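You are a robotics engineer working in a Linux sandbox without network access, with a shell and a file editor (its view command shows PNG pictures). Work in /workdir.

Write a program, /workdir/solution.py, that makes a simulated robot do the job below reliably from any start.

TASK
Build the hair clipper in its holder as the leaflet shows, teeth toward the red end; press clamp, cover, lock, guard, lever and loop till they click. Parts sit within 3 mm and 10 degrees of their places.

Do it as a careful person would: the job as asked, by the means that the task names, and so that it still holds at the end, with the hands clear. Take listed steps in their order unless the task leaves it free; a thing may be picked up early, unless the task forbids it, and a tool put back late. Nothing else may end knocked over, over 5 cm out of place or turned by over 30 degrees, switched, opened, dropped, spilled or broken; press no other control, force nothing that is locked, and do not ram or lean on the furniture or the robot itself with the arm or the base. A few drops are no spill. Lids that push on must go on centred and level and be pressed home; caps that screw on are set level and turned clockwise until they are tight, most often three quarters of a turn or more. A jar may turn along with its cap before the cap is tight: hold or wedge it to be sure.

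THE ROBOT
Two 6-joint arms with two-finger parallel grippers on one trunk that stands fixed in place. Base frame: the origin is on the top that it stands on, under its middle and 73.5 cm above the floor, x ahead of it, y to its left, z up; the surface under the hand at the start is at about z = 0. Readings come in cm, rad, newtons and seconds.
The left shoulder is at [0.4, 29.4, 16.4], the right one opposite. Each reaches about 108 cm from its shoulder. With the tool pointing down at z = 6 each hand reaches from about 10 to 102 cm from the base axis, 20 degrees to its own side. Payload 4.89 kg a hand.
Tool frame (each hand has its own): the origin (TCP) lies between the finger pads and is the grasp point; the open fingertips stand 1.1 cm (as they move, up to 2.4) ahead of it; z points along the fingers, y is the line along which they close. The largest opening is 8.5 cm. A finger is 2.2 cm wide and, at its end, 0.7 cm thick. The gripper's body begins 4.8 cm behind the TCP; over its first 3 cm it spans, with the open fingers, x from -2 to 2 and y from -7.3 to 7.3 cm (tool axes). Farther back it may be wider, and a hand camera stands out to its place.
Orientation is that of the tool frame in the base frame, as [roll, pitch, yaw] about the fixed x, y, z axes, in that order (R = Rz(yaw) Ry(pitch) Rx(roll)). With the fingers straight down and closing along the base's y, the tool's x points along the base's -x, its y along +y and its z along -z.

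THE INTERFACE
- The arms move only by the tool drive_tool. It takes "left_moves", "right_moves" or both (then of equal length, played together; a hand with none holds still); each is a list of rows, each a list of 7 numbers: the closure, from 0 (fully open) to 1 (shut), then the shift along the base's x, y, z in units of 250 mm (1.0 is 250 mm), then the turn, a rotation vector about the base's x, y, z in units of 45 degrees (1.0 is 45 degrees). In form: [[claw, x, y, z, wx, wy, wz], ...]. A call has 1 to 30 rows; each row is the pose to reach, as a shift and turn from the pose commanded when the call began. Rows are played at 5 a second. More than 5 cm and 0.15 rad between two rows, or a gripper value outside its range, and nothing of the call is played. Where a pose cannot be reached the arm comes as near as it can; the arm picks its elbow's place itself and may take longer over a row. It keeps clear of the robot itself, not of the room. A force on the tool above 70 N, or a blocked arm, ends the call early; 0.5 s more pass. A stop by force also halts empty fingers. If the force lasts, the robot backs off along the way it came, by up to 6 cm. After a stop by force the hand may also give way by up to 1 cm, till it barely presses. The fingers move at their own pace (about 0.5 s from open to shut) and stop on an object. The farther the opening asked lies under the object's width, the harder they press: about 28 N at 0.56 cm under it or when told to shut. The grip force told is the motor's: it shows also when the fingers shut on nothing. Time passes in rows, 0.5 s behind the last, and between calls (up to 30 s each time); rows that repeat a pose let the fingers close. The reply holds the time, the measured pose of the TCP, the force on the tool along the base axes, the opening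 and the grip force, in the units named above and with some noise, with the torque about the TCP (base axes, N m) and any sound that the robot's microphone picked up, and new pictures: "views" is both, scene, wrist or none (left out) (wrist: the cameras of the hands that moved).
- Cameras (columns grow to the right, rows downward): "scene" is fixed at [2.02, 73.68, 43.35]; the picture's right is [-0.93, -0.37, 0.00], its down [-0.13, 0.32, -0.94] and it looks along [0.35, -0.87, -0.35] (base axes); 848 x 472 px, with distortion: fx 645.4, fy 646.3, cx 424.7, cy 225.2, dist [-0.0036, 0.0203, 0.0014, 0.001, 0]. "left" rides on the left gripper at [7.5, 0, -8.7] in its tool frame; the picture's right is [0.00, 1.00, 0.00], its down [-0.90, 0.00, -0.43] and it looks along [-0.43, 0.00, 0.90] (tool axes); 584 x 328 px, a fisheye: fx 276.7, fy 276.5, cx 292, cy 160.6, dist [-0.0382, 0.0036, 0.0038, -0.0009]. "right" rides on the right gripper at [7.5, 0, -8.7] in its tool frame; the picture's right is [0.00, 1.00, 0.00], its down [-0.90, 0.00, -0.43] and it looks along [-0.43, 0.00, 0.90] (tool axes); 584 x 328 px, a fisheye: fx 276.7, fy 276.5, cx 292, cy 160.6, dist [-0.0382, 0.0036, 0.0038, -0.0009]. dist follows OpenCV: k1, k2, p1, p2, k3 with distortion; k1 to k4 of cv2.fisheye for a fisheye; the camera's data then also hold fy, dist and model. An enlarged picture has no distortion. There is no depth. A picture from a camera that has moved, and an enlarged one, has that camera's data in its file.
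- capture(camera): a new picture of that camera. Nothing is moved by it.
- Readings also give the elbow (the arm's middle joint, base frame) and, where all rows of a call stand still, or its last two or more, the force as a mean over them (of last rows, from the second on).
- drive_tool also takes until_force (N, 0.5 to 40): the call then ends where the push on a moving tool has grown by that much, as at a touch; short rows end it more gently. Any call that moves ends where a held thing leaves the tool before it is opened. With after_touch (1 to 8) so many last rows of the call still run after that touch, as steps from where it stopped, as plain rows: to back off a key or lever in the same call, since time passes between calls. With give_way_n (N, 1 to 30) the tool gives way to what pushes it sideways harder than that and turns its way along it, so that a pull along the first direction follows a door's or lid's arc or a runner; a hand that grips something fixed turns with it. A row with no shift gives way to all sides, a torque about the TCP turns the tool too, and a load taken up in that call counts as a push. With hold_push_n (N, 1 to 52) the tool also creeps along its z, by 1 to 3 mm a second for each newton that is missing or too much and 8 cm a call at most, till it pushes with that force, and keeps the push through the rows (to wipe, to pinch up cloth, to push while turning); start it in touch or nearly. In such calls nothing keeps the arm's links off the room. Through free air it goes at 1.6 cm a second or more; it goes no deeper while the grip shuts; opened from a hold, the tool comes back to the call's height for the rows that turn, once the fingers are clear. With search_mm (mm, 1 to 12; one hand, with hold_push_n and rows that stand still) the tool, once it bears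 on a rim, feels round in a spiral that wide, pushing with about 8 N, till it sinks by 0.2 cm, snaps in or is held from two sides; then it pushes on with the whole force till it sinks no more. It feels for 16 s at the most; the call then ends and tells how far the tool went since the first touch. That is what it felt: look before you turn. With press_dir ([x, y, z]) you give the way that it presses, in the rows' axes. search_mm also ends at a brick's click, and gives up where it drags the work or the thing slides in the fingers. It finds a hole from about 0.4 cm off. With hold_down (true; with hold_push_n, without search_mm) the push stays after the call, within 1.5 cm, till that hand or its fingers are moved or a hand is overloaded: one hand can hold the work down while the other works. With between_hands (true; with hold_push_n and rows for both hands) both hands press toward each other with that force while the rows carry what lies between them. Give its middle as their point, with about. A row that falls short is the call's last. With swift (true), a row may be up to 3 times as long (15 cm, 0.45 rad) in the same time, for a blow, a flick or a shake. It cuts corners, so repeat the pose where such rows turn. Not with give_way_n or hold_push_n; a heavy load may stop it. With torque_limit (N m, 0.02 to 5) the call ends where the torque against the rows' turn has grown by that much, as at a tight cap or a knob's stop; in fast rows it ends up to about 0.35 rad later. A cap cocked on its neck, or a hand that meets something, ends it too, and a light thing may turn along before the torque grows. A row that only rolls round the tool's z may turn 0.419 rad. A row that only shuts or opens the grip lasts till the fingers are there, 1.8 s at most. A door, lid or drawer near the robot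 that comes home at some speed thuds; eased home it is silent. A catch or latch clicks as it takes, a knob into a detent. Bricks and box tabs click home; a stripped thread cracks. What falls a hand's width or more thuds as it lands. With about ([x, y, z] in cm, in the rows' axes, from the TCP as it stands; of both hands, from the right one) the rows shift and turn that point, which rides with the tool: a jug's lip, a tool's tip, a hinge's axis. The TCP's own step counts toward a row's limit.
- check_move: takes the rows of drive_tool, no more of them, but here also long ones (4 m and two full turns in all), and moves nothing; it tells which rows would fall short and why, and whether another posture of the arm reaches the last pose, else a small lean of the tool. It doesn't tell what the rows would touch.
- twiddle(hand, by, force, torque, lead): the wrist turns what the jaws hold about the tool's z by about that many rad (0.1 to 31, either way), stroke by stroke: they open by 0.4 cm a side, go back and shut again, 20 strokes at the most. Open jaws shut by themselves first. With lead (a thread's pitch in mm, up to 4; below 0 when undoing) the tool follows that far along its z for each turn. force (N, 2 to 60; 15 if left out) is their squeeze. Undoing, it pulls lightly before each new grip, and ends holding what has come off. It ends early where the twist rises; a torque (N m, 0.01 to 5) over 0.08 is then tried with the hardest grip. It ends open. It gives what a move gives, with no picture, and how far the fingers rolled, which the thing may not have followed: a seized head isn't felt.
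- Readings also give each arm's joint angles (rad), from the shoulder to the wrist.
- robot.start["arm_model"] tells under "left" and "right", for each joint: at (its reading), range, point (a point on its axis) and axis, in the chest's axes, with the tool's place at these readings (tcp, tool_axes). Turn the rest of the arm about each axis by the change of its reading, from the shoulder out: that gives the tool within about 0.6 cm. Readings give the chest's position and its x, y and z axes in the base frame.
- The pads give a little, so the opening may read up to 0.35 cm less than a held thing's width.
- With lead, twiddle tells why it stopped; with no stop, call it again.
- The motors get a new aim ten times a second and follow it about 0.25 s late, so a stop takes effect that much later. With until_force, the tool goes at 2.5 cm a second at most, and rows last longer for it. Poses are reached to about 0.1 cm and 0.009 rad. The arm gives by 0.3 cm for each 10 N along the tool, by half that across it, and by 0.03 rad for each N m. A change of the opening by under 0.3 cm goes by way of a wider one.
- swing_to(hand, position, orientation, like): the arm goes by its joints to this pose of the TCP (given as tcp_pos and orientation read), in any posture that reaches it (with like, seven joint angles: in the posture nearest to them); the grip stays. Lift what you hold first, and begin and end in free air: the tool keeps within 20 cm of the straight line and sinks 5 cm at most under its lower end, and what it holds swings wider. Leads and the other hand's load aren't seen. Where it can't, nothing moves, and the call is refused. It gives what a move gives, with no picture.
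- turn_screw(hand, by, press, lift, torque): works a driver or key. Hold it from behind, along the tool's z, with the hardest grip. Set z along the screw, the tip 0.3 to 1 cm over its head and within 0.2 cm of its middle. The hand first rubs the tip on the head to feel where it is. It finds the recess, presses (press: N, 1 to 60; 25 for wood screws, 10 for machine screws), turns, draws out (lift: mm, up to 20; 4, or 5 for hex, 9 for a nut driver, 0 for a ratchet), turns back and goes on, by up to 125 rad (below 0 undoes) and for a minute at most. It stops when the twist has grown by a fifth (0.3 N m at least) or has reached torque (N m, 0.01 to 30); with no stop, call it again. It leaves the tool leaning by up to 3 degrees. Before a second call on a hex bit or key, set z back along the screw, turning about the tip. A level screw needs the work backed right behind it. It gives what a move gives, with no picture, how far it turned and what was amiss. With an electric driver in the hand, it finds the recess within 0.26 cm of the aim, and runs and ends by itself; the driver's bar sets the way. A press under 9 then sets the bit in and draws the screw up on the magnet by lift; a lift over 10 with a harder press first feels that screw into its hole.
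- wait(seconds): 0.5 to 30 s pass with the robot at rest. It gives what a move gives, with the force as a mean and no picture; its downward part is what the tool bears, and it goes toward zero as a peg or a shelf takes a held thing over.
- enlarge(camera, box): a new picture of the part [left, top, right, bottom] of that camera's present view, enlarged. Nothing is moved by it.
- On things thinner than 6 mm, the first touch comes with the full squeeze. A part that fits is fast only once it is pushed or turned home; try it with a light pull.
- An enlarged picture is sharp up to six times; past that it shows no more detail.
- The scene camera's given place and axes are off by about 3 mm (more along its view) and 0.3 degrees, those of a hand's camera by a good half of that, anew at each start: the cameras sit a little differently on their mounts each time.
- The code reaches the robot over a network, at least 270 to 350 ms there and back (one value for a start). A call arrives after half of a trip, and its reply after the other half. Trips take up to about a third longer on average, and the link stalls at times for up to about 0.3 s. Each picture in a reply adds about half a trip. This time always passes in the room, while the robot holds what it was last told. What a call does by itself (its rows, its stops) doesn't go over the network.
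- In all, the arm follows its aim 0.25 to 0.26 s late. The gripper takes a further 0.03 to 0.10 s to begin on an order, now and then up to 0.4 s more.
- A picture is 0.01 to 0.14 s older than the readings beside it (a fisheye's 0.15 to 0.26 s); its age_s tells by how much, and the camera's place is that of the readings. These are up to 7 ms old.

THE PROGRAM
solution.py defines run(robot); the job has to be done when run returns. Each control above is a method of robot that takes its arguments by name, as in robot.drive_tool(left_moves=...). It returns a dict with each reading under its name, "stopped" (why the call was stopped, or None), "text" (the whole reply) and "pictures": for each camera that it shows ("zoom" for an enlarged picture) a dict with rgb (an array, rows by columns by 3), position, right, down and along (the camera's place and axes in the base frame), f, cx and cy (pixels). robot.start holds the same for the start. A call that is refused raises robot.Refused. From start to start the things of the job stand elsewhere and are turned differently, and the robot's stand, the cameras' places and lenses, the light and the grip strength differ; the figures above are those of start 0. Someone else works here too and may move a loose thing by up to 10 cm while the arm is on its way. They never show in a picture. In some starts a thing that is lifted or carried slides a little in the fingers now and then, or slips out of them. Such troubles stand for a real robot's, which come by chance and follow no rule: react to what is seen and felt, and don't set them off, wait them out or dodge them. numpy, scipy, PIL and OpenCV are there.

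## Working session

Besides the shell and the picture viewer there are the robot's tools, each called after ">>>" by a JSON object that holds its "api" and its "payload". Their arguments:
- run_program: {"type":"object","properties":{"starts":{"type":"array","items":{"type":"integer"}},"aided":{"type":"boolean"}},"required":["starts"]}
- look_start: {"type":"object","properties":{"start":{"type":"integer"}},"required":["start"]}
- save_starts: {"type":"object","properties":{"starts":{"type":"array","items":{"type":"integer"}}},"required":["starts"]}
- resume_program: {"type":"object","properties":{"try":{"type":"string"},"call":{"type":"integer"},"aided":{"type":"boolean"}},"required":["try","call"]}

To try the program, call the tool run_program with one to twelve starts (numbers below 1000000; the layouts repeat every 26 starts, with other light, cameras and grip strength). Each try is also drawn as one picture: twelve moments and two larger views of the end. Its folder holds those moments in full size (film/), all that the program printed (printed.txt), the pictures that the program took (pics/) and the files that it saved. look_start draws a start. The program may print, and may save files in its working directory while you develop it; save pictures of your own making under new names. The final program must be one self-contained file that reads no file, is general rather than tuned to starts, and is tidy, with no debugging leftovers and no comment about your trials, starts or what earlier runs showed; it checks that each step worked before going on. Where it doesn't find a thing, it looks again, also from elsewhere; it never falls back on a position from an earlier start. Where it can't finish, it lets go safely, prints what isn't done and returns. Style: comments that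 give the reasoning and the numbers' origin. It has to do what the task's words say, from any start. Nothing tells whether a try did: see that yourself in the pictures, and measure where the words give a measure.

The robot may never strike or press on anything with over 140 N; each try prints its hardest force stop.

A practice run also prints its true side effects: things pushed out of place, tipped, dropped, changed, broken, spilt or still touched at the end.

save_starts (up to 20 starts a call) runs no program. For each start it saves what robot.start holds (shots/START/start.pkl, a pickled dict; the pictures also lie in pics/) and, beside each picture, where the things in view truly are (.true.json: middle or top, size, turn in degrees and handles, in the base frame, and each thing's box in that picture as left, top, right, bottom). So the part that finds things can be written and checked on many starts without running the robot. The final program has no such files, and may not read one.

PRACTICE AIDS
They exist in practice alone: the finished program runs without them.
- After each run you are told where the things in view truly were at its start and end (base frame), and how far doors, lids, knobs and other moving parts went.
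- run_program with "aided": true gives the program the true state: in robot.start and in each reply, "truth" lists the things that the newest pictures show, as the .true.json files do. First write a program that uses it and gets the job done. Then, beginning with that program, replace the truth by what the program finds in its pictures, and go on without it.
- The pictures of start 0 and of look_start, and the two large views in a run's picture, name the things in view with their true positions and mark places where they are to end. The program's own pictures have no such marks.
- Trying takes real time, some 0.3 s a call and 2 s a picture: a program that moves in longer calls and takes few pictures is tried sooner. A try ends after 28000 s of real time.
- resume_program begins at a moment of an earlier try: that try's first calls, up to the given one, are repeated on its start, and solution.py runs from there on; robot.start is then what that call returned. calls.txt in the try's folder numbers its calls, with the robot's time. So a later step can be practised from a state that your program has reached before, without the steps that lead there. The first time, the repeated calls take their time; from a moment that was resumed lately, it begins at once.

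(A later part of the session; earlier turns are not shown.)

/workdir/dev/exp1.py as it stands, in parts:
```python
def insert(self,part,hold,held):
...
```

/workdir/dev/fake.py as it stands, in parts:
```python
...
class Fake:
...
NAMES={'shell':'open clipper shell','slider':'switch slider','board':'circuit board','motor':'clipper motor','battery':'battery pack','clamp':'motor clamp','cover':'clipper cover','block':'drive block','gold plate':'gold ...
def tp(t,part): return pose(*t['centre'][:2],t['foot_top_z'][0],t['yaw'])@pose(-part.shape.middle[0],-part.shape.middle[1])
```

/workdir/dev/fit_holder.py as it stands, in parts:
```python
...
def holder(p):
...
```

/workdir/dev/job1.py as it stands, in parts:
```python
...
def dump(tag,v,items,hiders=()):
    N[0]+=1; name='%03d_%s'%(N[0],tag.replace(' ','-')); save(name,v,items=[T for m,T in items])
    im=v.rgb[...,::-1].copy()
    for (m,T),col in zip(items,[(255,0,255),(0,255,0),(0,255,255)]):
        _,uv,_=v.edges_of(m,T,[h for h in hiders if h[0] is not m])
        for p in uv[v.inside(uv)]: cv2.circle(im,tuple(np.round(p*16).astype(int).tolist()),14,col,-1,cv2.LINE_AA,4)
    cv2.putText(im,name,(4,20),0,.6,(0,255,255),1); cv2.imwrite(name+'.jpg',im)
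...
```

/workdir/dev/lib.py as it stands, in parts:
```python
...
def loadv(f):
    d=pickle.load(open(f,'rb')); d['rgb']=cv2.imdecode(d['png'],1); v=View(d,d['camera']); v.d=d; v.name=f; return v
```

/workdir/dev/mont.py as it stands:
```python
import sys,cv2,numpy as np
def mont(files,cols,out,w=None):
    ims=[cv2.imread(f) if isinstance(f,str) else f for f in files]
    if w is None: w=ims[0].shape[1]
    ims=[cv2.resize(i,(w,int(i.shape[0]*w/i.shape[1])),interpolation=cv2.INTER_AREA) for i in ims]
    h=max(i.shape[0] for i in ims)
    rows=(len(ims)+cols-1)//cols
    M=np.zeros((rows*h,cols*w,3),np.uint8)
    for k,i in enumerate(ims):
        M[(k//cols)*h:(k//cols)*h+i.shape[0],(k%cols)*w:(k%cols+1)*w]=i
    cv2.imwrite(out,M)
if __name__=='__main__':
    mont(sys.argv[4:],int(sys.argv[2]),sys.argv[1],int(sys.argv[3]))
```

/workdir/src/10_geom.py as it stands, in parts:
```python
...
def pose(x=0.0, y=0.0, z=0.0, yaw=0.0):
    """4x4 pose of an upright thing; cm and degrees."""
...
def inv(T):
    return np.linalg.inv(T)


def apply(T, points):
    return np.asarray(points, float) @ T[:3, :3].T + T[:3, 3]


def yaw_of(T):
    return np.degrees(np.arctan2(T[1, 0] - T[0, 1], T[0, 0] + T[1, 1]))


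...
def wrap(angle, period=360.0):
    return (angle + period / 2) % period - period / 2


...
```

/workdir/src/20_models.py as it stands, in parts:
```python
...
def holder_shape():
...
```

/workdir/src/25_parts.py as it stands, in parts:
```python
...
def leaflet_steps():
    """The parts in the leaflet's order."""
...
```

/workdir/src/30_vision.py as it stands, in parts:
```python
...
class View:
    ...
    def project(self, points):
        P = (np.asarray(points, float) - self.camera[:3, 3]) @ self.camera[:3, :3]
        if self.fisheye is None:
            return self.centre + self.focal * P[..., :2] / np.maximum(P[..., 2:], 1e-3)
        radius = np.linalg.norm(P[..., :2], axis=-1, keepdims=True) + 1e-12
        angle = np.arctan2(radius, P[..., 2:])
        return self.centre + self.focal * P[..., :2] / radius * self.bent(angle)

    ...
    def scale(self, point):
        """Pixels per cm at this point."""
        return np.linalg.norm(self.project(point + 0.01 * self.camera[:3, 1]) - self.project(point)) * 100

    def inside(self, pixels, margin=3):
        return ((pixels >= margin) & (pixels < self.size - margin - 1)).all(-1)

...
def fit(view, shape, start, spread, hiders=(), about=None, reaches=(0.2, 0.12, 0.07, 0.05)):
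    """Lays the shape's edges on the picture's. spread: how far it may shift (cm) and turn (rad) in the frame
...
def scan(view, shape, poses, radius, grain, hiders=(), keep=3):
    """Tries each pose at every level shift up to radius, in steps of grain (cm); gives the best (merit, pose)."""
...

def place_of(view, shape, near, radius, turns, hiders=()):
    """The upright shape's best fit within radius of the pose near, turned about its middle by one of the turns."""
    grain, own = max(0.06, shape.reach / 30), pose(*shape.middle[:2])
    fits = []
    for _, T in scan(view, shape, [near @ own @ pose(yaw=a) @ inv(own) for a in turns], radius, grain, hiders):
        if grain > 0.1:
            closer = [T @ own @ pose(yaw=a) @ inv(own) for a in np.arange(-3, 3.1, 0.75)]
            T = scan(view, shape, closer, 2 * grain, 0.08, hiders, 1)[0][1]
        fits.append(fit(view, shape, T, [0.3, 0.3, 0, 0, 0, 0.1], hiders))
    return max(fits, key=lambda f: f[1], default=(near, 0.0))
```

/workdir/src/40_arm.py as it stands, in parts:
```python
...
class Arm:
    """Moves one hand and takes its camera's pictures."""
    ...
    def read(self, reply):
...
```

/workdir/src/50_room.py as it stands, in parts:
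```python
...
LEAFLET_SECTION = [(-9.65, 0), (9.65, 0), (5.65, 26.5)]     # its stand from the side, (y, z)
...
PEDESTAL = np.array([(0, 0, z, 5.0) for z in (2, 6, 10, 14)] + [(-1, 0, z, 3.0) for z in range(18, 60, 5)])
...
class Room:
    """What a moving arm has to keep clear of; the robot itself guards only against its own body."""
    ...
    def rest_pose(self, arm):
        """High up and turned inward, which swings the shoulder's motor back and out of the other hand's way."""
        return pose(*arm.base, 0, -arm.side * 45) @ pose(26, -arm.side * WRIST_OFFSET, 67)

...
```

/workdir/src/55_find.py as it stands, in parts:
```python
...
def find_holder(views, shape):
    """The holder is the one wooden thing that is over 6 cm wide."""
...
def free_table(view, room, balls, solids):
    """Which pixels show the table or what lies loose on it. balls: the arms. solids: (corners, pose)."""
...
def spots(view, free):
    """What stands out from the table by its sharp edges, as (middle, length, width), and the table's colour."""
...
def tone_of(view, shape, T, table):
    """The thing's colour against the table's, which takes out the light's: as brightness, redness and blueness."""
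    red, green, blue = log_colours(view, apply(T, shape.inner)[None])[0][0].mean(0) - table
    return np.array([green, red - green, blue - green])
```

```bash
cd /workdir && cat src/80_job.py; cat dev/exp1.py dev/aid.py dev/hooks.py dev/col1.py
```

```text
# ---------------------------------------------------------------- the job

ALL_ROUND = np.arange(0, 360, 4.0)
SQUEEZE = 0.8           # the fingers are asked this far under the part's width, for their full force
FOUND = 0.35            # the least share of a part's edges that counts as seeing it


class Failed(Exception):
    """A step did not work."""


def camera_over(point, yaw, distance):
    """The upright hand's pose that has the point in the middle of its camera's picture."""
    camera = pose(yaw=yaw) @ CAMERA
    return pose(*(point - camera[:3, 2] * distance - camera[:3, 3]), yaw)


class Job:
    def __init__(self, robot):
        self.robot = robot
        self.arms = [Arm(robot, "left"), Arm(robot, "right")]
        self.room = Room(self.arms)
        self.parts = leaflet_steps()
        self.holder = holder_shape()
        self.holder_at = None
        self.shell_in_holder = SHELL_IN_HOLDER
        self.calibrated = set()
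        self.built = []
        self.lying = {}     # where the parts on the table were last seen

    def seat_of(self, part):
        return self.holder_at @ self.shell_in_holder @ part.seat

    def travel(self, goal, load=None):
        self.arm.go(*self.room.route(self.arm, goal, load), step=4.0 if load is None else 3.0)

    def use(self, arm):
        """One arm works while the other rests."""
        if arm is not self.arm:
            self.travel(self.room.rest_pose(self.arm))
            self.arm = arm

    def calibrate(self):
        """Finds how the camera sits on its mount, and the holder's exact place, from four sides of the holder."""
        arm, views = self.arm, []
        arm.opening = OPEN
        sides = [(camera_over(apply(self.holder_at, [x, 0, 2]), yaw_of(self.holder_at) + turn, distance), x, distance)
                 for x, turn, distance in ((0, 90, 26), (6, 0, 18), (-6, 180, 18), (0, -90, 26))]
        for T, x, distance in sorted(sides, key=lambda side: arm.wrist(side[0]) * -arm.side):
            point = apply(self.holder_at, [x, 0, 2])
            options = [camera_over(point, yaw_of(T) + turn, distance + more) for more in (0, 8) for turn in (0, 25, -25)]
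            self.travel(max(options, key=lambda T: min(1, self.room.clearance(arm, T, OPEN))))
            view, hiders = arm.look_at(point, distance / 2), [arm.hider()]
            views.append((view, view.camera, hiders, place_of(view, self.holder, self.holder_at, 1.5, (-2, 0, 2), hiders)[0]))
        # The mount is off by about 0.15 cm and 3 mrad; the holder stands level on the table.
        spread, u = np.array([0.2, 0.2, 0.3, 0.005, 0.005, 0.005, 0.5, 0.5, 0.03, 0, 0, 0.02]), np.zeros(12)
        start = views[0][3]

        def misfit(u):
            misses = []
            for (view, camera, _, _), (points, pixels, normals, _) in zip(views, seen):
                view.camera = camera @ twist(u[:6])
                miss = view.project(apply(start @ twist(u[6:]), points)) - pixels
                misses.append((miss * normals).sum(1) / view.scale(start[:3, 3]))
            return np.concatenate(misses)
        for first, reach, tolerance in ((True, 0.1, 0.2), (False, 0.1, 0.04), (False, 0.08, 0.03)):
            seen = []
            for view, camera, hiders, alone in views:
                view.camera = camera @ twist(u[:6])
                seen.append(matches(view, self.holder, alone if first else start @ twist(u[6:]), reach, hiders))
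            u = settle(misfit, np.concatenate([s[3] for s in seen]), u, spread, tolerance)
        arm.mount, self.holder_at = arm.mount @ twist(u[:6]), start @ twist(u[6:])

    def boxes_around(self, part):
        boxes = [(T, other.low, other.high) for other, T in self.lying.items() if other is not part]
        boxes.append((self.holder_at, (-11.5, -4.5, 0), (11.5, 4.5, 1.2)))
        return boxes + [(self.holder_at, (-11.5, -3.5, 0), (10.5, 3, BUILT_HEIGHT))]

    def choose(self, part, holds):
        hold = best_hold(holds, self.lying[part], self.room, self.boxes_around(part), self.seat_of(part), self.arm)
        if hold is None:
            raise Failed("no hand can get at it")
        return hold

    def pick(self, part):
        """Takes the part from the table; gives the hold and the part's pose in the hand."""
        holds, hold = holds_of(part, self.arms), None
        for _ in range(8):
            if part not in self.lying:
                self.search(part)
            hold = self.choose(part, holds)
            self.use(hold.arm)
            arm = self.arm
            arm.opening = min(OPEN, hold.width + 3)
            self.travel(hold.hand(self.lying[part]) @ pose(z=LOOK_HEIGHT))
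            if not self.recognise(part):
                continue
            hold = self.choose(part, holds)
            if hold.arm is not arm:
                continue
            arm.opening = hold.width + SPARE_OPENING
            above = part.high[2] - hold.tips[2, 3] + 0.3
            self.travel(hold.hand(self.lying[part]) @ pose(z=above + 1.2))
            if not arm.can_reach(hold.hand(self.lying[part])):
                holds = [other for other in holds if other.key != hold.key]
                continue
            held = self.grasp(part, hold, above)
            if held is not None:
                return hold, held
        raise Failed("it could not be picked up")

    def recognise(self, part):
        """Looks at where the part was last seen, and notes where it lies now."""
        T = self.lying.pop(part)
        view = self.arm.look_at(apply(T, part.shape.middle), part.shape.reach + 2)
        T, quality = place_of(view, part.shape, T, 2, ALL_ROUND, [self.arm.hider()])
        if quality > FOUND:
            self.lying[part] = T
        return quality > FOUND

    def close_view(self, part, T):
        return self.arm.look_at(apply(T, part.shape.middle), min(7, part.shape.reach + 1))

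    def grasp(self, part, hold, above):
        """From just over the part: a last look, down and close. Gives its pose in the hand, or None."""
        arm, T = self.arm, self.lying[part]
        T, quality = fit(self.close_view(part, T), part.shape, T, [0.2, 0.2, 0, 0, 0, 0.05], [arm.hider()])
        if quality < FOUND:
            return None
        hand = hold.hand(T)
        arm.go(hand @ pose(z=above))
        arm.trim(hand @ pose(z=above), 0.07)
        arm.advance(hand[:3, 3] - arm.pose[:3, 3], 5, 0.4)
        if np.linalg.norm(hand[:3, 3] - arm.pose[:3, 3]) > 0.3:
            return None
        arm.trim(hand, 0.06, 4)
        arm.fingers(hold.width - SQUEEZE)
        if not self.holding(hold):
            arm.fingers(hold.width + SPARE_OPENING)
            return None
        del self.lying[part]
        # The pads have centred and squared it; it still lies at its level.
        grip = hold.grip(T)
        square = arm.pose @ inv(grip)
        square = pose(*square[:2, 3], T[2, 3], yaw_of(square))
        T, _ = fit(self.close_view(part, square), part.shape, square, [0.1, 0.1, 0, 0, 0, 0.02], [arm.hider()])
        return inv(arm.pose) @ T

    def holding(self, hold):
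        return abs(self.arm.width - hold.width) < 0.35

    def site(self, view, hiders):
        """Where this picture has the holder and the shell. Taken from the same picture as the part in the hand,
        what is left of the camera's error drops out between them."""
        shell = self.parts[0]
        hiders = hiders + [(part.shape, self.seat_of(part)) for part in self.built[1:]]
        in_holder = [(shell.shape, self.seat_of(shell))] if self.built else []
        H, _ = fit(view, self.holder, self.holder_at, [0.05, 0.05, 0, 0, 0, 0.003], hiders + in_holder)
        S = H @ self.shell_in_holder
        if self.built:
            S, _ = fit(view, shell.shape, S, [0.05, 0.05, 0, 0, 0, 0.005], hiders)
        return H, S

    def site_view(self, part, point):
        return self.arm.look_at(point, 6.5 if part.shape.reach > 5 else 4.5)

    def build_in(self, part):
        hold, held = self.pick(part)
        while not hold.direct:
            self.move_aside(part, hold, held)
            hold, held = self.pick(part)
        arm = self.arm
        self.travel(pose(z=part.entry + 1.5) @ self.seat_of(part) @ inv(held), apply(held, part.box))
        self.insert(part, hold, held)
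        self.check(part)

    def check(self, part):
        arm = self.arm
        view, hiders = self.site_view(part, apply(self.seat_of(part), part.shape.middle)), [arm.hider()]
        self.built.append(part)
        H, S = self.site(view, hiders)
        self.shell_in_holder = inv(H) @ S
        T, quality = fit(view, part.shape, S @ part.seat, [0.15, 0.15, 0, 0.02, 0.02, 0.05], hiders)
        print("  seated", untwist(inv(S @ part.seat) @ T), quality, "shell", untwist(self.shell_in_holder)[[0, 1, 5]])

    def move_aside(self, part, hold, held):
        """Sets the part down on a free spot from which its own grip can take it."""
        arm, boxes, lean = self.arm, self.boxes_around(part), pose(yaw=-yaw_of(self.arm.pose @ held)) @ self.arm.pose
        direct = [other for other in holds_of(part, self.arms) if other.direct]
        own = pose(*part.shape.middle[:2])
        spots = [pose(x, y, 0, yaw_of(arm.pose @ held) + turn) @ inv(own)
                 for x in range(14, 46, 3) for y in range(-30, 31, 3) for turn in (0, 45, -45, 90, -90)]
        spots.sort(key=lambda T: np.linalg.norm((T - arm.pose)[:2, 3]) + abs(wrap(yaw_of(T @ inv(held) @ inv(arm.pose)))) / 30)
        for T in spots:
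            balls = np.c_[apply(T, part.box), np.full(len(part.box), 3.0)]
            if all(gap_to_box(balls, *box) > 0 for box in boxes) and trouble_with(hold, T @ inv(hold.turn), self.room, boxes, None) == 0 \
                    and any(trouble_with(other, T, self.room, boxes, self.seat_of(part)) == 0 and not other.cost for other in direct):
                break
        else:
            raise Failed("there is no free spot to take it anew")
        self.travel(pose(z=0.6) @ T @ inv(held), apply(held, part.box))
        arm.advance([0, 0, -1.0], 3)
        arm.fingers(hold.width + SPARE_OPENING)
        self.lying[part] = T

    def run(self):
        self.survey()
        for part in self.parts[len(self.built):]:
            self.build_in(part)
        self.travel(self.room.rest_pose(self.arm))


def run(robot):
    Job(robot).run()
def insert(self,part,hold,held):
    arm=self.arm; arm.heard=''
    for attempt in range(3):
        view=self.site_view(part,apply(arm.pose@held,part.shape.middle)-[0,0,1])
        T,q=fit(view,part.shape,arm.pose@held,[.1,.1,0,0,0,.02],[arm.hider()]); print('  held change',untwist(inv(held)@inv(arm.pose)@T),'q %.2f'%q); held=inv(arm.pose)@T
        H,S=self.site(view,[arm.hider(),(part.shape,T)]); print('  site change',untwist(inv(self.holder_at)@H)[[0,1,5]],untwist(inv(self.seat_of(self.parts[0]))@S)[[0,1,5]])
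        if part.name=='guard':
            m=self.parts[9]; M,q=fit(view,m.shape,S@m.seat,[.05,.1,0,0,0,.02],[arm.hider(),(part.shape,T),(self.parts[10].shape,S@self.parts[10].seat)]); print('  plate',untwist(inv(S@m.seat)@M),q); S=M@inv(m.seat)
        goal=S@part.seat@inv(held); above=pose(z=part.entry+.3)@goal
        def say(tag): print('   ',tag,'off',(inv(S)[:3,:3]@(arm.pose-goal)[:3,3]),'F',arm.force,'w',arm.width); return arm.pose[2,3]-goal[2,3]
        home=lambda: 'snap' in arm.heard if part.clicks else gap<part.drop+.15
        arm.go(above); arm.trim(above); say('above')
        arm.advance([0,0,-part.entry-.6],5 if part.clicks else 3); gap=say('touch')
        if not home() and gap>part.drop+.15:
            arm.play([arm.aim]*3,hold_push_n=8,search_mm=2); arm.aim=arm.pose.copy(); gap=say('search')
        for f in(9,14):
            if part.clicks and not home(): arm.advance([0,0,-1.0],f,.1); gap=say('press %d'%f)
        if home(): break
        arm.go(pose(z=part.entry+1.5)@goal)
    arm.fingers(hold.width+.6); say('open')
    arm.go(pose(z=2)@arm.aim); arm.opening=OPEN; arm.go(pose(z=2.5)@arm.aim)
Job.insert=insert
def tp(t,part): return pose(*t['centre'][:2],t['foot_top_z'][0],t['yaw'])@pose(-part.shape.middle[0],-part.shape.middle[1])
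def survey(self):
    for a in self.arms: a.go(pose(*a.pose[:2,3],max(34,a.pose[2,3])))
    T=D['truth']; lf=T['clipper leaflet']
    self.room.leaflets=[pose(*t['centre'][:2],0,t['yaw']) for n,t in T.items() if 'leaflet' in n]
    self.holder_at=pose(lf['centre'][0]-26,lf['centre'][1],0,-90)
    self.lying={p:tp(T[NAMES[p.name]],p) for p in self.parts if NAMES[p.name] in T}
    self.use(self.arms[1]); self.calibrate(); self.use(self.arms[0]); self.calibrate()
def search(self,part):
    self.arm.look(); self.lying[part]=tp(D['truth'][NAMES[part.name]],part); print('  search',D['truth'][NAMES[part.name]])
Job.survey=survey; Job.search=search
import pickle, time, json, sys, os
np.set_printoptions(precision=3,suppress=True,linewidth=200)
NAMES={'shell':'open clipper shell','slider':'switch slider','board':'circuit board','motor':'clipper motor','battery':'battery pack','clamp':'motor clamp','cover':'clipper cover','block':'drive block','gold plate':'gold comb plate','steel plate':'steel comb plate','lock':'plate lock','guard':'grey guard comb','lever':'taper lever','loop':'hanging loop'}
D=dict(n=0,part='-',view=None,items=[],truth={},t=0,resume=None,calls=0)
def save(name,v,**extra):
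    d=dict(png=cv2.imencode('.png',v.rgb)[1],f=v.focal[0],fy=v.focal[1],cx=v.centre[0],cy=v.centre[1],camera=v.camera,**extra)
    if v.fisheye is not None: d.update(model='fisheye',dist=v.fisheye)
    pickle.dump(d,open(name+'.pkl','wb'))
def flush():
    v=D['view']
    if v is None: return
    im=v.rgb[...,::-1].copy(); items=list({id(m):(m,T,h,q) for m,T,h,q in sorted(D['items'],key=lambda i:i[3])}.values())
    for (m,T,h,q),col in zip(items,[(255,0,255),(0,255,0),(0,255,255),(255,255,0)]*9):
        _,uv,_=v.edges_of(m,T,h)
        for p in uv[v.inside(uv)]: cv2.circle(im,tuple(np.round(p*16).astype(int).tolist()),12,col,-1,cv2.LINE_AA,4)
    cv2.putText(im,v.tag+' '+' '.join('%.2f'%i[3] for i in items),(4,20),0,.6,(0,255,255),1); cv2.imwrite(v.tag+'.jpg',im)
    save(v.tag,v,items=[(getattr(m,'name',''),T,q) for m,T,h,q in items],**v.extra); D.update(view=None,items=[])
_view_of=Arm.view_of
def view_of(self,picture):
    flush(); v=_view_of(self,picture); D['n']+=1; f=sys._getframe(2)
    while f.f_code.co_name in('close_view','site_view','look_at','look'): f=f.f_back
    v.tag='%03d_%s_%s'%(D['n'],D['part'].replace(' ','-'),f.f_code.co_name); D['view']=v
    v.extra=dict(hand=self.pose.copy(),width=self.width,truth=dict(D['truth']),arm=self.name); return v
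Arm.view_of=view_of
_fit=fit
def fit(view,shape,start,spread,hiders=(),*a,**k):
    T,q=_fit(view,shape,start,spread,hiders,*a,**k)
    if view is D['view']: D['items'].append((shape,T,list(hiders),q))
    return T,q
class Proxy:
    def __init__(s,r): s.r=r; s.start=r.start; s.Refused=r.Refused; s.note(r.start)
    def note(s,rep):
        for t in rep.get('truth') or []: D['truth'][t['name']]=t
        D['t']=rep.get('time',D['t'])
    def __getattr__(s,name):
        def call(**k):
            rep=getattr(s.r,name)(**k); s.note(rep); D['calls']+=1
            extra=[l for l in rep['text'].split('\n') if l and not l.startswith(('left_','right_','chest','time','picture')) and 'joints allow' not in l]
            if name not in('enlarge','capture') and extra and not(name=='check_move' and 'fall short' not in rep['text']):
                a='left' if 'left_moves' in k or k.get('hand')=='left' else 'right'
                print('      [%.0f %s]'%(D['t'],name),' '.join(extra).replace("the force on the tool changed by as much as was asked; the commanded pose now lies on the row's line, as far along as the tool got",'TOUCH')[:330],rep.get(a+'_wrist_force'),rep.get(a+'_width'))
            return rep
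        return call
_init=Job.__init__
def init(self,robot):
    if D['resume']:
        st=pickle.load(open(D['resume'],'rb')); px=Proxy(robot); now=px.start; px.start=st['start']; _init(self,px)
        for a,(aim,op,mount) in zip(self.arms,st['arms']): a.read(now); a.aim,a.opening,a.mount=aim,op,mount
        self.arm=self.arms[st['arm']]; self.room.leaflets=st['leaflets']; self.holder_at=st['H']; self.shell_in_holder=st['S']
        self.built=self.parts[:st['built']]; self.lying={p:st['lying'][p.name] for p in self.parts if p.name in st['lying']}; D['calls']=st['calls']
        self.__dict__.update(st['more']); self.survey=lambda:None
    else: _init(self,Proxy(robot))
    for p in self.parts: p.shape.name=p.name
    self.holder.name='holder'
Job.__init__=init
_build_in=Job.build_in
def build_in(self,part):
    D['part']=part.name; print('==',part.name,'t %.0f call %d'%(D['t'],D['calls']),'cpu %.0f'%time.process_time())
    pickle.dump(dict(start=self.robot.start,arms=[(a.aim,a.opening,a.mount) for a in self.arms],arm=self.arms.index(self.arm),leaflets=self.room.leaflets,H=self.holder_at,S=self.shell_in_holder,
        built=len(self.built),lying={p.name:T for p,T in self.lying.items()},calls=D['calls'],more={k:getattr(self,k) for k in('others','colours') if hasattr(self,k)}),open('state_%s.pkl'%part.name.replace(' ','-'),'wb'))
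    try: return _build_in(self,part)
    finally:
        flush(); t=D['truth'].get(NAMES[part.name])
        if t: print('  truth in seat',(apply(inv(self.seat_of(part)),t['centre'])-part.shape.middle).round(2),'yaw %.0f'%wrap(t['yaw']-yaw_of(self.seat_of(part))),'tilt',t['tilt'],t['foot_top_z'])
Job.build_in=build_in
def wrapm(cls,name,show):
    f=getattr(cls,name)
    def g(self,*a,**k):
        r=f(self,*a,**k); show(self,r,*a); return r
    setattr(cls,name,g)
wrapm(Job,'calibrate',lambda s,r:print('  mount',s.arm.name,untwist(s.arm.mount)*[1,1,1,1e3,1e3,1e3],'holder',s.holder_at[:3,3],yaw_of(s.holder_at)))
wrapm(Job,'grasp',lambda s,r,p,h,a:print('  grasp',h.key,'w',s.arm.width,None if r is None else untwist(h.grip(s.arm.pose@r)@r)))
def survey(self):
    for a in self.arms: a.go(pose(*a.pose[:2,3],max(34,a.pose[2,3])))
    for arm in self.arms[::-1]:
        self.use(arm); s=arm.side
        for hand,y in ((pose(34,38.5*s,50,-90*s),34*s),(pose(25,8*s,50,90*s),14*s)):
            self.travel(hand)
            arm.look()
            for x in (15,48): arm.look_at(np.array([x,y,0.]),22)
    flush()
def run(robot):
    j=Job(robot); survey(j)
```

```bash
cd /workdir && cat dev/t7.py dev/lib.py dev/fake.py dev/lay.py; ls runs; ls runs/016_start27 runs/016_start27/* | head -80; ls v | head -50
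```

```text
import sys;sys.path.insert(0,'dev')
from fake import *
r=Fake(); arms=L,R=Arm(r,'left'),Arm(r,'right'); parts=leaflet_steps(); room=Room(arms); holder=holder_shape(); tones={p.name:[] for p in parts}; sizes={p.name:[] for p in parts}; I=[]
LC=np.array([(x,*yz) for x in(-21,21) for yz in LEAFLET_SECTION])
for d in sorted(glob.glob('runs/016_*')):
    V=[loadv(f) for f in sorted(glob.glob(d+'/0*.pkl'))]; TR=V[-1].d['truth']; t0=time.time()
    W=[v for v in V if v.fisheye is not None]; Z=[v for v in V if v.fisheye is None]
    room.leaflets=find_leaflets(W); H=find_holder(W,holder); room.right=-54; room.front=room.leaflets[0][0,3]+10
    print(d[-2:],[(T[:2,3].round(1).tolist(),round(yaw_of(T))) for T in room.leaflets],[(t['centre'][:2],t['yaw']) for n,t in TR.items() if 'leaflet' in n],H[:2,3],'%.1f'%yaw_of(H),'%.1fs'%(time.time()-t0),end=' ')
    seen=set(); n=0
    for v in Z:
        arm=L if v.d['arm']=='left' else R; other=R if arm is L else L
        balls=np.vstack([arm.balls(v.d['hand'],8.5)[6:],other.balls(room.rest_pose(other),8.5),PEDESTAL])
        free=free_table(v,room,balls,[(LC,T) for T in room.leaflets]+[(holder.hull,H)])
        S,table=spots(v,free); n+=len(S)
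        im=v.rgb[...,::-1].copy(); im[~free]//=3
        for m,l,w in S: cv2.circle(im,tuple(v.project(np.r_[m,.8]).astype(int).tolist()),int(l*6),(0,0,255),1)
        if d[-2:] in('40','51'): I.append(im)
        for p in parts:
            T=tp(TR[NAMES[p.name]],p); px=v.project(apply(T,p.box))
            if v.inside(px).all() and free[px[:,1].astype(int),px[:,0].astype(int)].mean()>.7:
                tones[p.name].append(tone_of(v,p.shape,T,table)); c=apply(T,p.shape.middle)[:2]
                m,l,w=min(S,key=lambda s:np.linalg.norm(s[0]-c)); sizes[p.name].append((np.linalg.norm(m-c),l,w)); seen.add(p.name)
    print(n,'unseen',[p.name for p in parts if p.name not in seen])
for p in parts:
    t=np.array(tones[p.name]); z=np.array(sizes[p.name]); print('%-12s'%p.name,len(t),'tone',t.mean(0).round(2),t.std(0).round(2),'size',(p.high-p.low).round(1),z.min(0).round(1),np.median(z,0).round(1),z.max(0).round(1))
mont(I,8,'v/a.png',240)
import glob,pickle,json,sys,time,os
sys.path.insert(0,'/workdir/dev')
from mont import mont
for _f in sorted(glob.glob('/workdir/src/*.py')): exec(compile(open(_f).read(),_f,'exec'))
np.set_printoptions(precision=3,suppress=True,linewidth=200)
def draw(v,items,scale=1,hiders=(),col=(255,0,255),im=None):
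    if im is None: im=cv2.resize(v.rgb[...,::-1],None,fx=scale,fy=scale,interpolation=cv2.INTER_CUBIC)
    for m,T in items:
        _,uv,_=v.edges_of(m,T,hiders)
        for p in uv[v.inside(uv)]: cv2.circle(im,tuple(np.round(((p+.5)*scale-.5)*16).astype(int).tolist()),14,col,-1,cv2.LINE_AA,4)
    return im
def label(im,t,y=20):
    cv2.putText(im,t,(4,y),0,.6,(0,0,0),4); cv2.putText(im,t,(4,y),0,.6,(0,255,255),1); return im
def loadv(f):
    d=pickle.load(open(f,'rb')); d['rgb']=cv2.imdecode(d['png'],1); v=View(d,d['camera']); v.d=d; v.name=f; return v
from lib import *
from lay import truth
class Fake:
    def __init__(s,n=0): s.start=pickle.load(open('/workdir/shots/%d/start.pkl'%n,'rb'))
NAMES={'shell':'open clipper shell','slider':'switch slider','board':'circuit board','motor':'clipper motor','battery':'battery pack','clamp':'motor clamp','cover':'clipper cover','block':'drive block','gold plate':'gold comb plate','steel plate':'steel comb plate','lock':'plate lock','guard':'grey guard comb','lever':'taper lever','loop':'hanging loop'}
def tp(t,part): return pose(*t['centre'][:2],t['foot_top_z'][0],t['yaw'])@pose(-part.shape.middle[0],-part.shape.middle[1])
import json,glob,numpy as np,cv2,sys
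sys.path.insert(0,'dev')
from mont import mont
def truth(s):
    T={}
    for f in sorted(glob.glob('shots/%d/pics/*.true.json'%s)):
        for t in json.load(open(f))['things']: T[t['name']]=t
    return T
if __name__=='__main__':
  I=[]
  for s in range(26):
    T=truth(s)
    if not T: continue
    im=np.full((330,480,3),40,np.uint8); k=3.3
    P=lambda x,y:(int(270-y*k),int(270-x*k))
    for c,r in(((0,0),4),((6,42),7.5),((6,-42),7.5)): cv2.circle(im,P(*c),int(r*k),(90,90,90),-1)
    for n,t in T.items():
        a=np.radians(t['yaw']); R=np.array([[np.cos(a),-np.sin(a)],[np.sin(a),np.cos(a)]])
        Q=np.array([[1,1],[1,-1],[-1,-1],[-1,1]])*np.array(t['size'][:2])/2@R.T+t['centre'][:2]
        cv2.polylines(im,[np.array([P(*q) for q in Q])],True,(0,255,255) if 'leaf' in n else (255,255,255))
        if 'plate' not in n or 'lock' in n: cv2.putText(im,n.split()[-1][:3] if 'guard' not in n else 'gua',P(t['centre'][0]+2,t['centre'][1]),0,.35,(0,255,0))
    cv2.putText(im,'%d (%d)'%(s,len(T)),(5,20),0,.6,(0,0,255),2); I.append(im)
  mont(I[:16],4,'v/a.png'); mont(I[16:],4,'v/b.png')
002_start1
004_start0
005_start0
006_start0
007_start0
008_start0
009_start0
010_start0
011_start0
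012_start0
013_start0
014_start0
015_start0
016_start27
016_start28
016_start30
016_start31
016_start33
016_start36
016_start39
016_start40
016_start44
016_start49
016_start50
016_start51
runs/016_start27/001_-_survey.jpg
runs/016_start27/001_-_survey.pkl
runs/016_start27/002_-_survey.jpg
runs/016_start27/002_-_survey.pkl
runs/016_start27/003_-_survey.jpg
runs/016_start27/003_-_survey.pkl
runs/016_start27/004_-_survey.jpg
runs/016_start27/004_-_survey.pkl
runs/016_start27/005_-_survey.jpg
runs/016_start27/005_-_survey.pkl
runs/016_start27/006_-_survey.jpg
runs/016_start27/006_-_survey.pkl
runs/016_start27/007_-_survey.jpg
runs/016_start27/007_-_survey.pkl
runs/016_start27/008_-_survey.jpg
runs/016_start27/008_-_survey.pkl
runs/016_start27/009_-_survey.jpg
runs/016_start27/009_-_survey.pkl
runs/016_start27/010_-_survey.jpg
runs/016_start27/010_-_survey.pkl
runs/016_start27/011_-_survey.jpg
runs/016_start27/011_-_survey.pkl
runs/016_start27/012_-_survey.jpg
runs/016_start27/012_-_survey.pkl
runs/016_start27/calls.txt
runs/016_start27/film.png
runs/016_start27/printed.txt
runs/016_start27/solution.py

runs/016_start27:
001_-_survey.jpg
001_-_survey.pkl
002_-_survey.jpg
002_-_survey.pkl
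003_-_survey.jpg
003_-_survey.pkl
004_-_survey.jpg
004_-_survey.pkl
005_-_survey.jpg
005_-_survey.pkl
006_-_survey.jpg
006_-_survey.pkl
007_-_survey.jpg
007_-_survey.pkl
008_-_survey.jpg
008_-_survey.pkl
009_-_survey.jpg
009_-_survey.pkl
010_-_survey.jpg
010_-_survey.pkl
011_-_survey.jpg
011_-_survey.pkl
012_-_survey.jpg
012_-_survey.pkl
calls.txt
film
film.png
pics
printed.txt
solution.py

runs/016_start27/film:
00_0s.png
01_7s.png
02_7s.png
03_12s.png
04_12s.png
05_20s.png
06_20s.png
07_27s.png
08_27s.png
09_39s.png
10_39s.png
11_41s.png

runs/016_start27/pics:
000_left.json
000_left.png
000_right.json
000_right.png
a.png
b.png
c.png
```

```bash
cd /workdir && python3 dev/mont.py v/a.png 4 480 runs/016_start40/00[2356]*.jpg runs/016_start40/00[89]*.jpg runs/016_start40/01[12]*.jpg; python3 dev/mont.py v/b.png 4 480 runs/016_start51/00[2356]*.jpg runs/016_start51/00[89]*.jpg runs/016_start51/01[12]*.jpg; ls runs/016_start27/pics; python3 -c "
import cv2
print(cv2.imread('runs/016_start40/002_-_survey.jpg').shape)"
```

```text
000_left.json
000_left.png
000_right.json
000_right.png
000_scene.json
000_scene.png
006_right.json
006_right.png
007_zoom.json
007_zoom.png
009_zoom.json
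009_zoom.png
012_right.json
012_right.png
013_zoom.json
013_zoom.png
014_zoom.json
014_zoom.png
018_left.json
018_left.png
019_zoom.json
019_zoom.png
020_zoom.json
020_zoom.png
023_left.json
023_left.png
024_zoom.json
024_zoom.png
025_zoom.json
025_zoom.png
(584, 584, 3)
```

View /workdir/v/a.png

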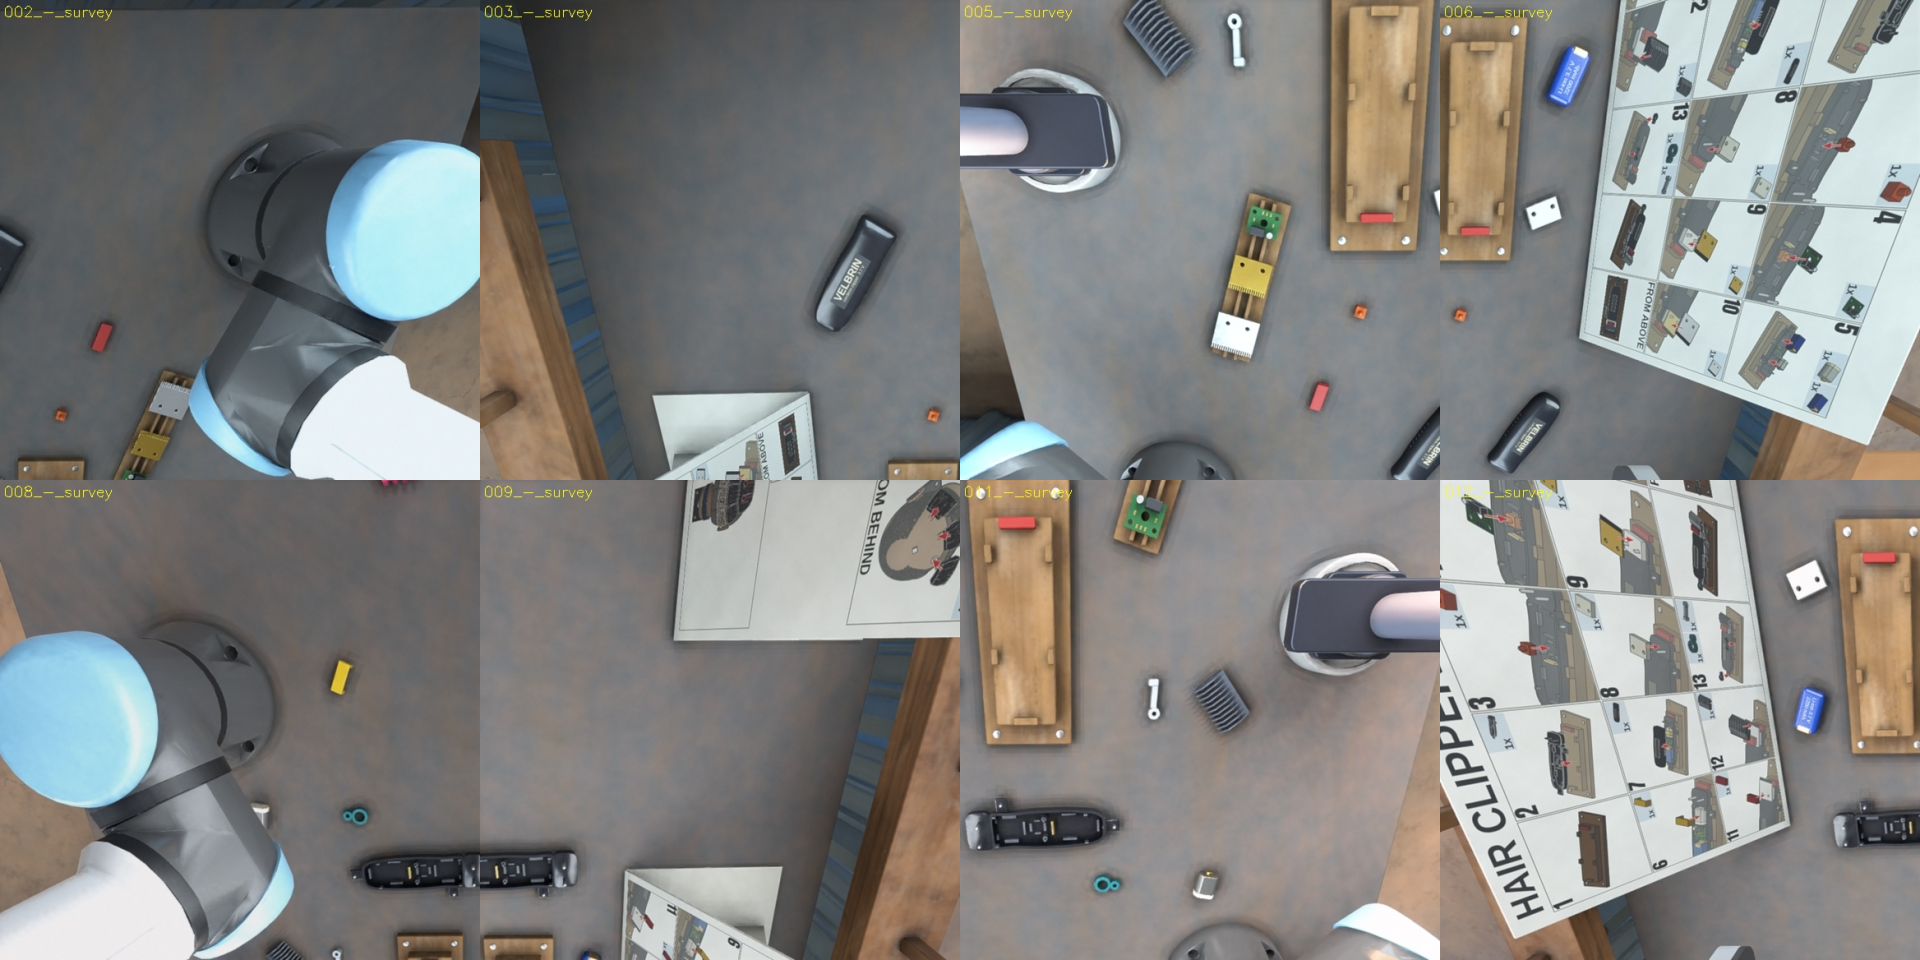

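View /workdir/start0/pics/000_scene.png

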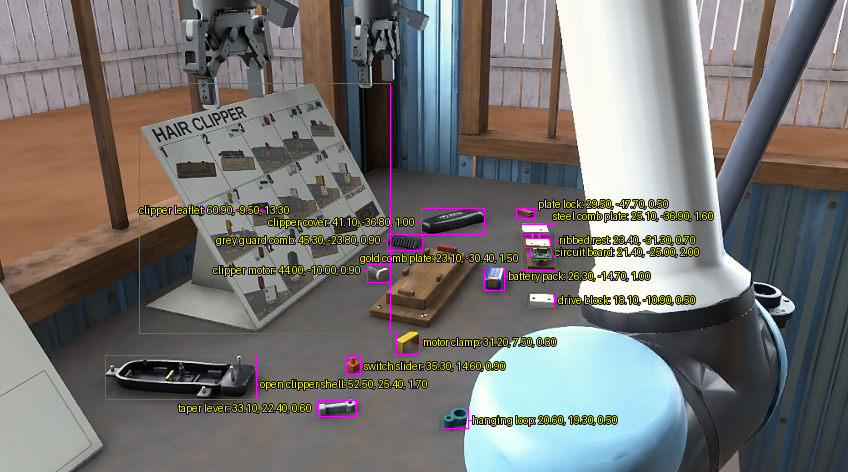

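```bash
cd /workdir && python3 - <<'E'
import re
s=open('src/30_vision.py').read()
old=s[s.index('def place_of('):]
new='''def placings(view, shape, near, radius, turns, hiders=(), keep=3):
    """The upright shape's best fits within radius of the pose near, turned about its middle by one of the turns."""
    own, pixel = pose(*shape.middle[:2]), 1 / view.scale(apply(near, shape.middle))
    grain, fits = max(0.06, shape.reach / 30, radius / 40, pixel), []
    for _, T in scan(view, shape, [near @ own @ pose(yaw=a) @ inv(own) for a in turns], radius, grain, hiders, keep):
        if grain > max(0.1, pixel):
            closer = [T @ own @ pose(yaw=a) @ inv(own) for a in np.arange(-3, 3.1, 0.75)]
            T = (scan(view, shape, closer, 2 * grain, 0.08, hiders, 1) or [(0, T)])[0][1]
        fits.append(fit(view, shape, T, [0.3, 0.3, 0, 0, 0, 0.1], hiders))
    return fits


def place_of(view, shape, near, radius, turns, hiders=()):
    return max(placings(view, shape, near, radius, turns, hiders), key=lambda f: f[1], default=(near, 0.0))
'''
open('src/30_vision.py','w').write(s.replace(old,new))
E
cat > dev/t8.py <<'E'
import sys;sys.path.insert(0,'dev')
from fake import *
r=Fake(); arms=L,R=Arm(r,'left'),Arm(r,'right'); parts=leaflet_steps(); room=Room(arms); holder=holder_shape()
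LC=np.array([(x,*yz) for x in(-21,21) for yz in LEAFLET_SECTION]); out={}
for d in sorted(glob.glob('runs/016_*'))[int(sys.argv[1])::2]:
    V=[loadv(f) for f in sorted(glob.glob(d+'/0*.pkl'))]; TR=V[-1].d['truth']; t0=time.time()
    W=[v for v in V if v.fisheye is not None]; Z=[v for v in V if v.fisheye is None]
    room.leaflets=[pose(*t['centre'][:2],0,t['yaw']) for n,t in TR.items() if 'leaflet' in n]; H=find_holder(W,holder); room.right=-54; room.front=room.leaflets[0][0,3]+10
    C=[]
    for v in Z:
        arm=L if v.d['arm']=='left' else R; other=R if arm is L else L
        balls=np.vstack([arm.balls(v.d['hand'],8.5)[6:],other.balls(room.rest_pose(other),8.5),PEDESTAL])
        free=free_table(v,room,balls,[(LC,T) for T in room.leaflets]+[(holder.hull,H)])
        S,table=spots(v,free)
        for m,l,w in S:
            for p in parts:
                pl,pw=sorted((p.high-p.low)[:2])[::-1]
                if l<.7*pl or w<.7*pw or (p.on_rest and l<8): continue
                near=pose(*m,1.4 if p.on_rest else 0)@pose(*-p.shape.middle[:2])
                for T,q in placings(v,p.shape,near,abs(l-pl)/2+.7,np.arange(0,360/p.fold,8 if pl<6 else 4)):
                    G=tp(TR[NAMES[p.name]],p); px=v.project(apply(T,p.shape.inner)); ins=v.inside(px)
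                    fr=free[px[ins,1].astype(int),px[ins,0].astype(int)].sum()/len(px)
                    C.append((p.name,v.name[-16:-13],q,tone_of(v,p.shape,T,table),fr,np.linalg.norm(apply(T,p.shape.middle)-apply(G,p.shape.middle)),wrap(yaw_of(T)-yaw_of(G),360/p.fold),l-pl,w-pw,apply(T,p.shape.middle)))
    out[d]=C; print(d,len(C),'%.0fs'%(time.time()-t0),flush=True)
pickle.dump(out,open('/tmp/c%s.pkl'%sys.argv[1],'wb'))
E
export OMP_NUM_THREADS=1 OPENBLAS_NUM_THREADS=1; (timeout 560 python3 dev/t8.py 0 & timeout 560 python3 dev/t8.py 1; wait)
```

```text
runs/016_start28 1437 311s
runs/016_start27 1723 313s
```

```bash
cd /workdir && pkill -f dev/t8.py; grep -n "def placings" -A16 src/30_vision.py; ls /tmp/c*.pkl 2>/dev/null
```

```text
165:def placings(view, shape, near, radius, turns, hiders=(), keep=3):
166-    """The upright shape's best fits within radius of the pose near, turned about its middle by one of the turns."""
167-    own, pixel = pose(*shape.middle[:2]), 1 / view.scale(apply(near, shape.middle))
168-    grain, fits = max(0.06, shape.reach / 30, radius / 40, pixel), []
169-    for _, T in scan(view, shape, [near @ own @ pose(yaw=a) @ inv(own) for a in turns], radius, grain, hiders, keep):
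170-        if grain > max(0.1, pixel):
171-            closer = [T @ own @ pose(yaw=a) @ inv(own) for a in np.arange(-3, 3.1, 0.75)]
172-            T = (scan(view, shape, closer, 2 * grain, 0.08, hiders, 1) or [(0, T)])[0][1]
173-        fits.append(fit(view, shape, T, [0.3, 0.3, 0, 0, 0, 0.1], hiders))
174-    return fits
175-
176-
177-def place_of(view, shape, near, radius, turns, hiders=()):
178-    return max(placings(view, shape, near, radius, turns, hiders), key=lambda f: f[1], default=(near, 0.0))
```

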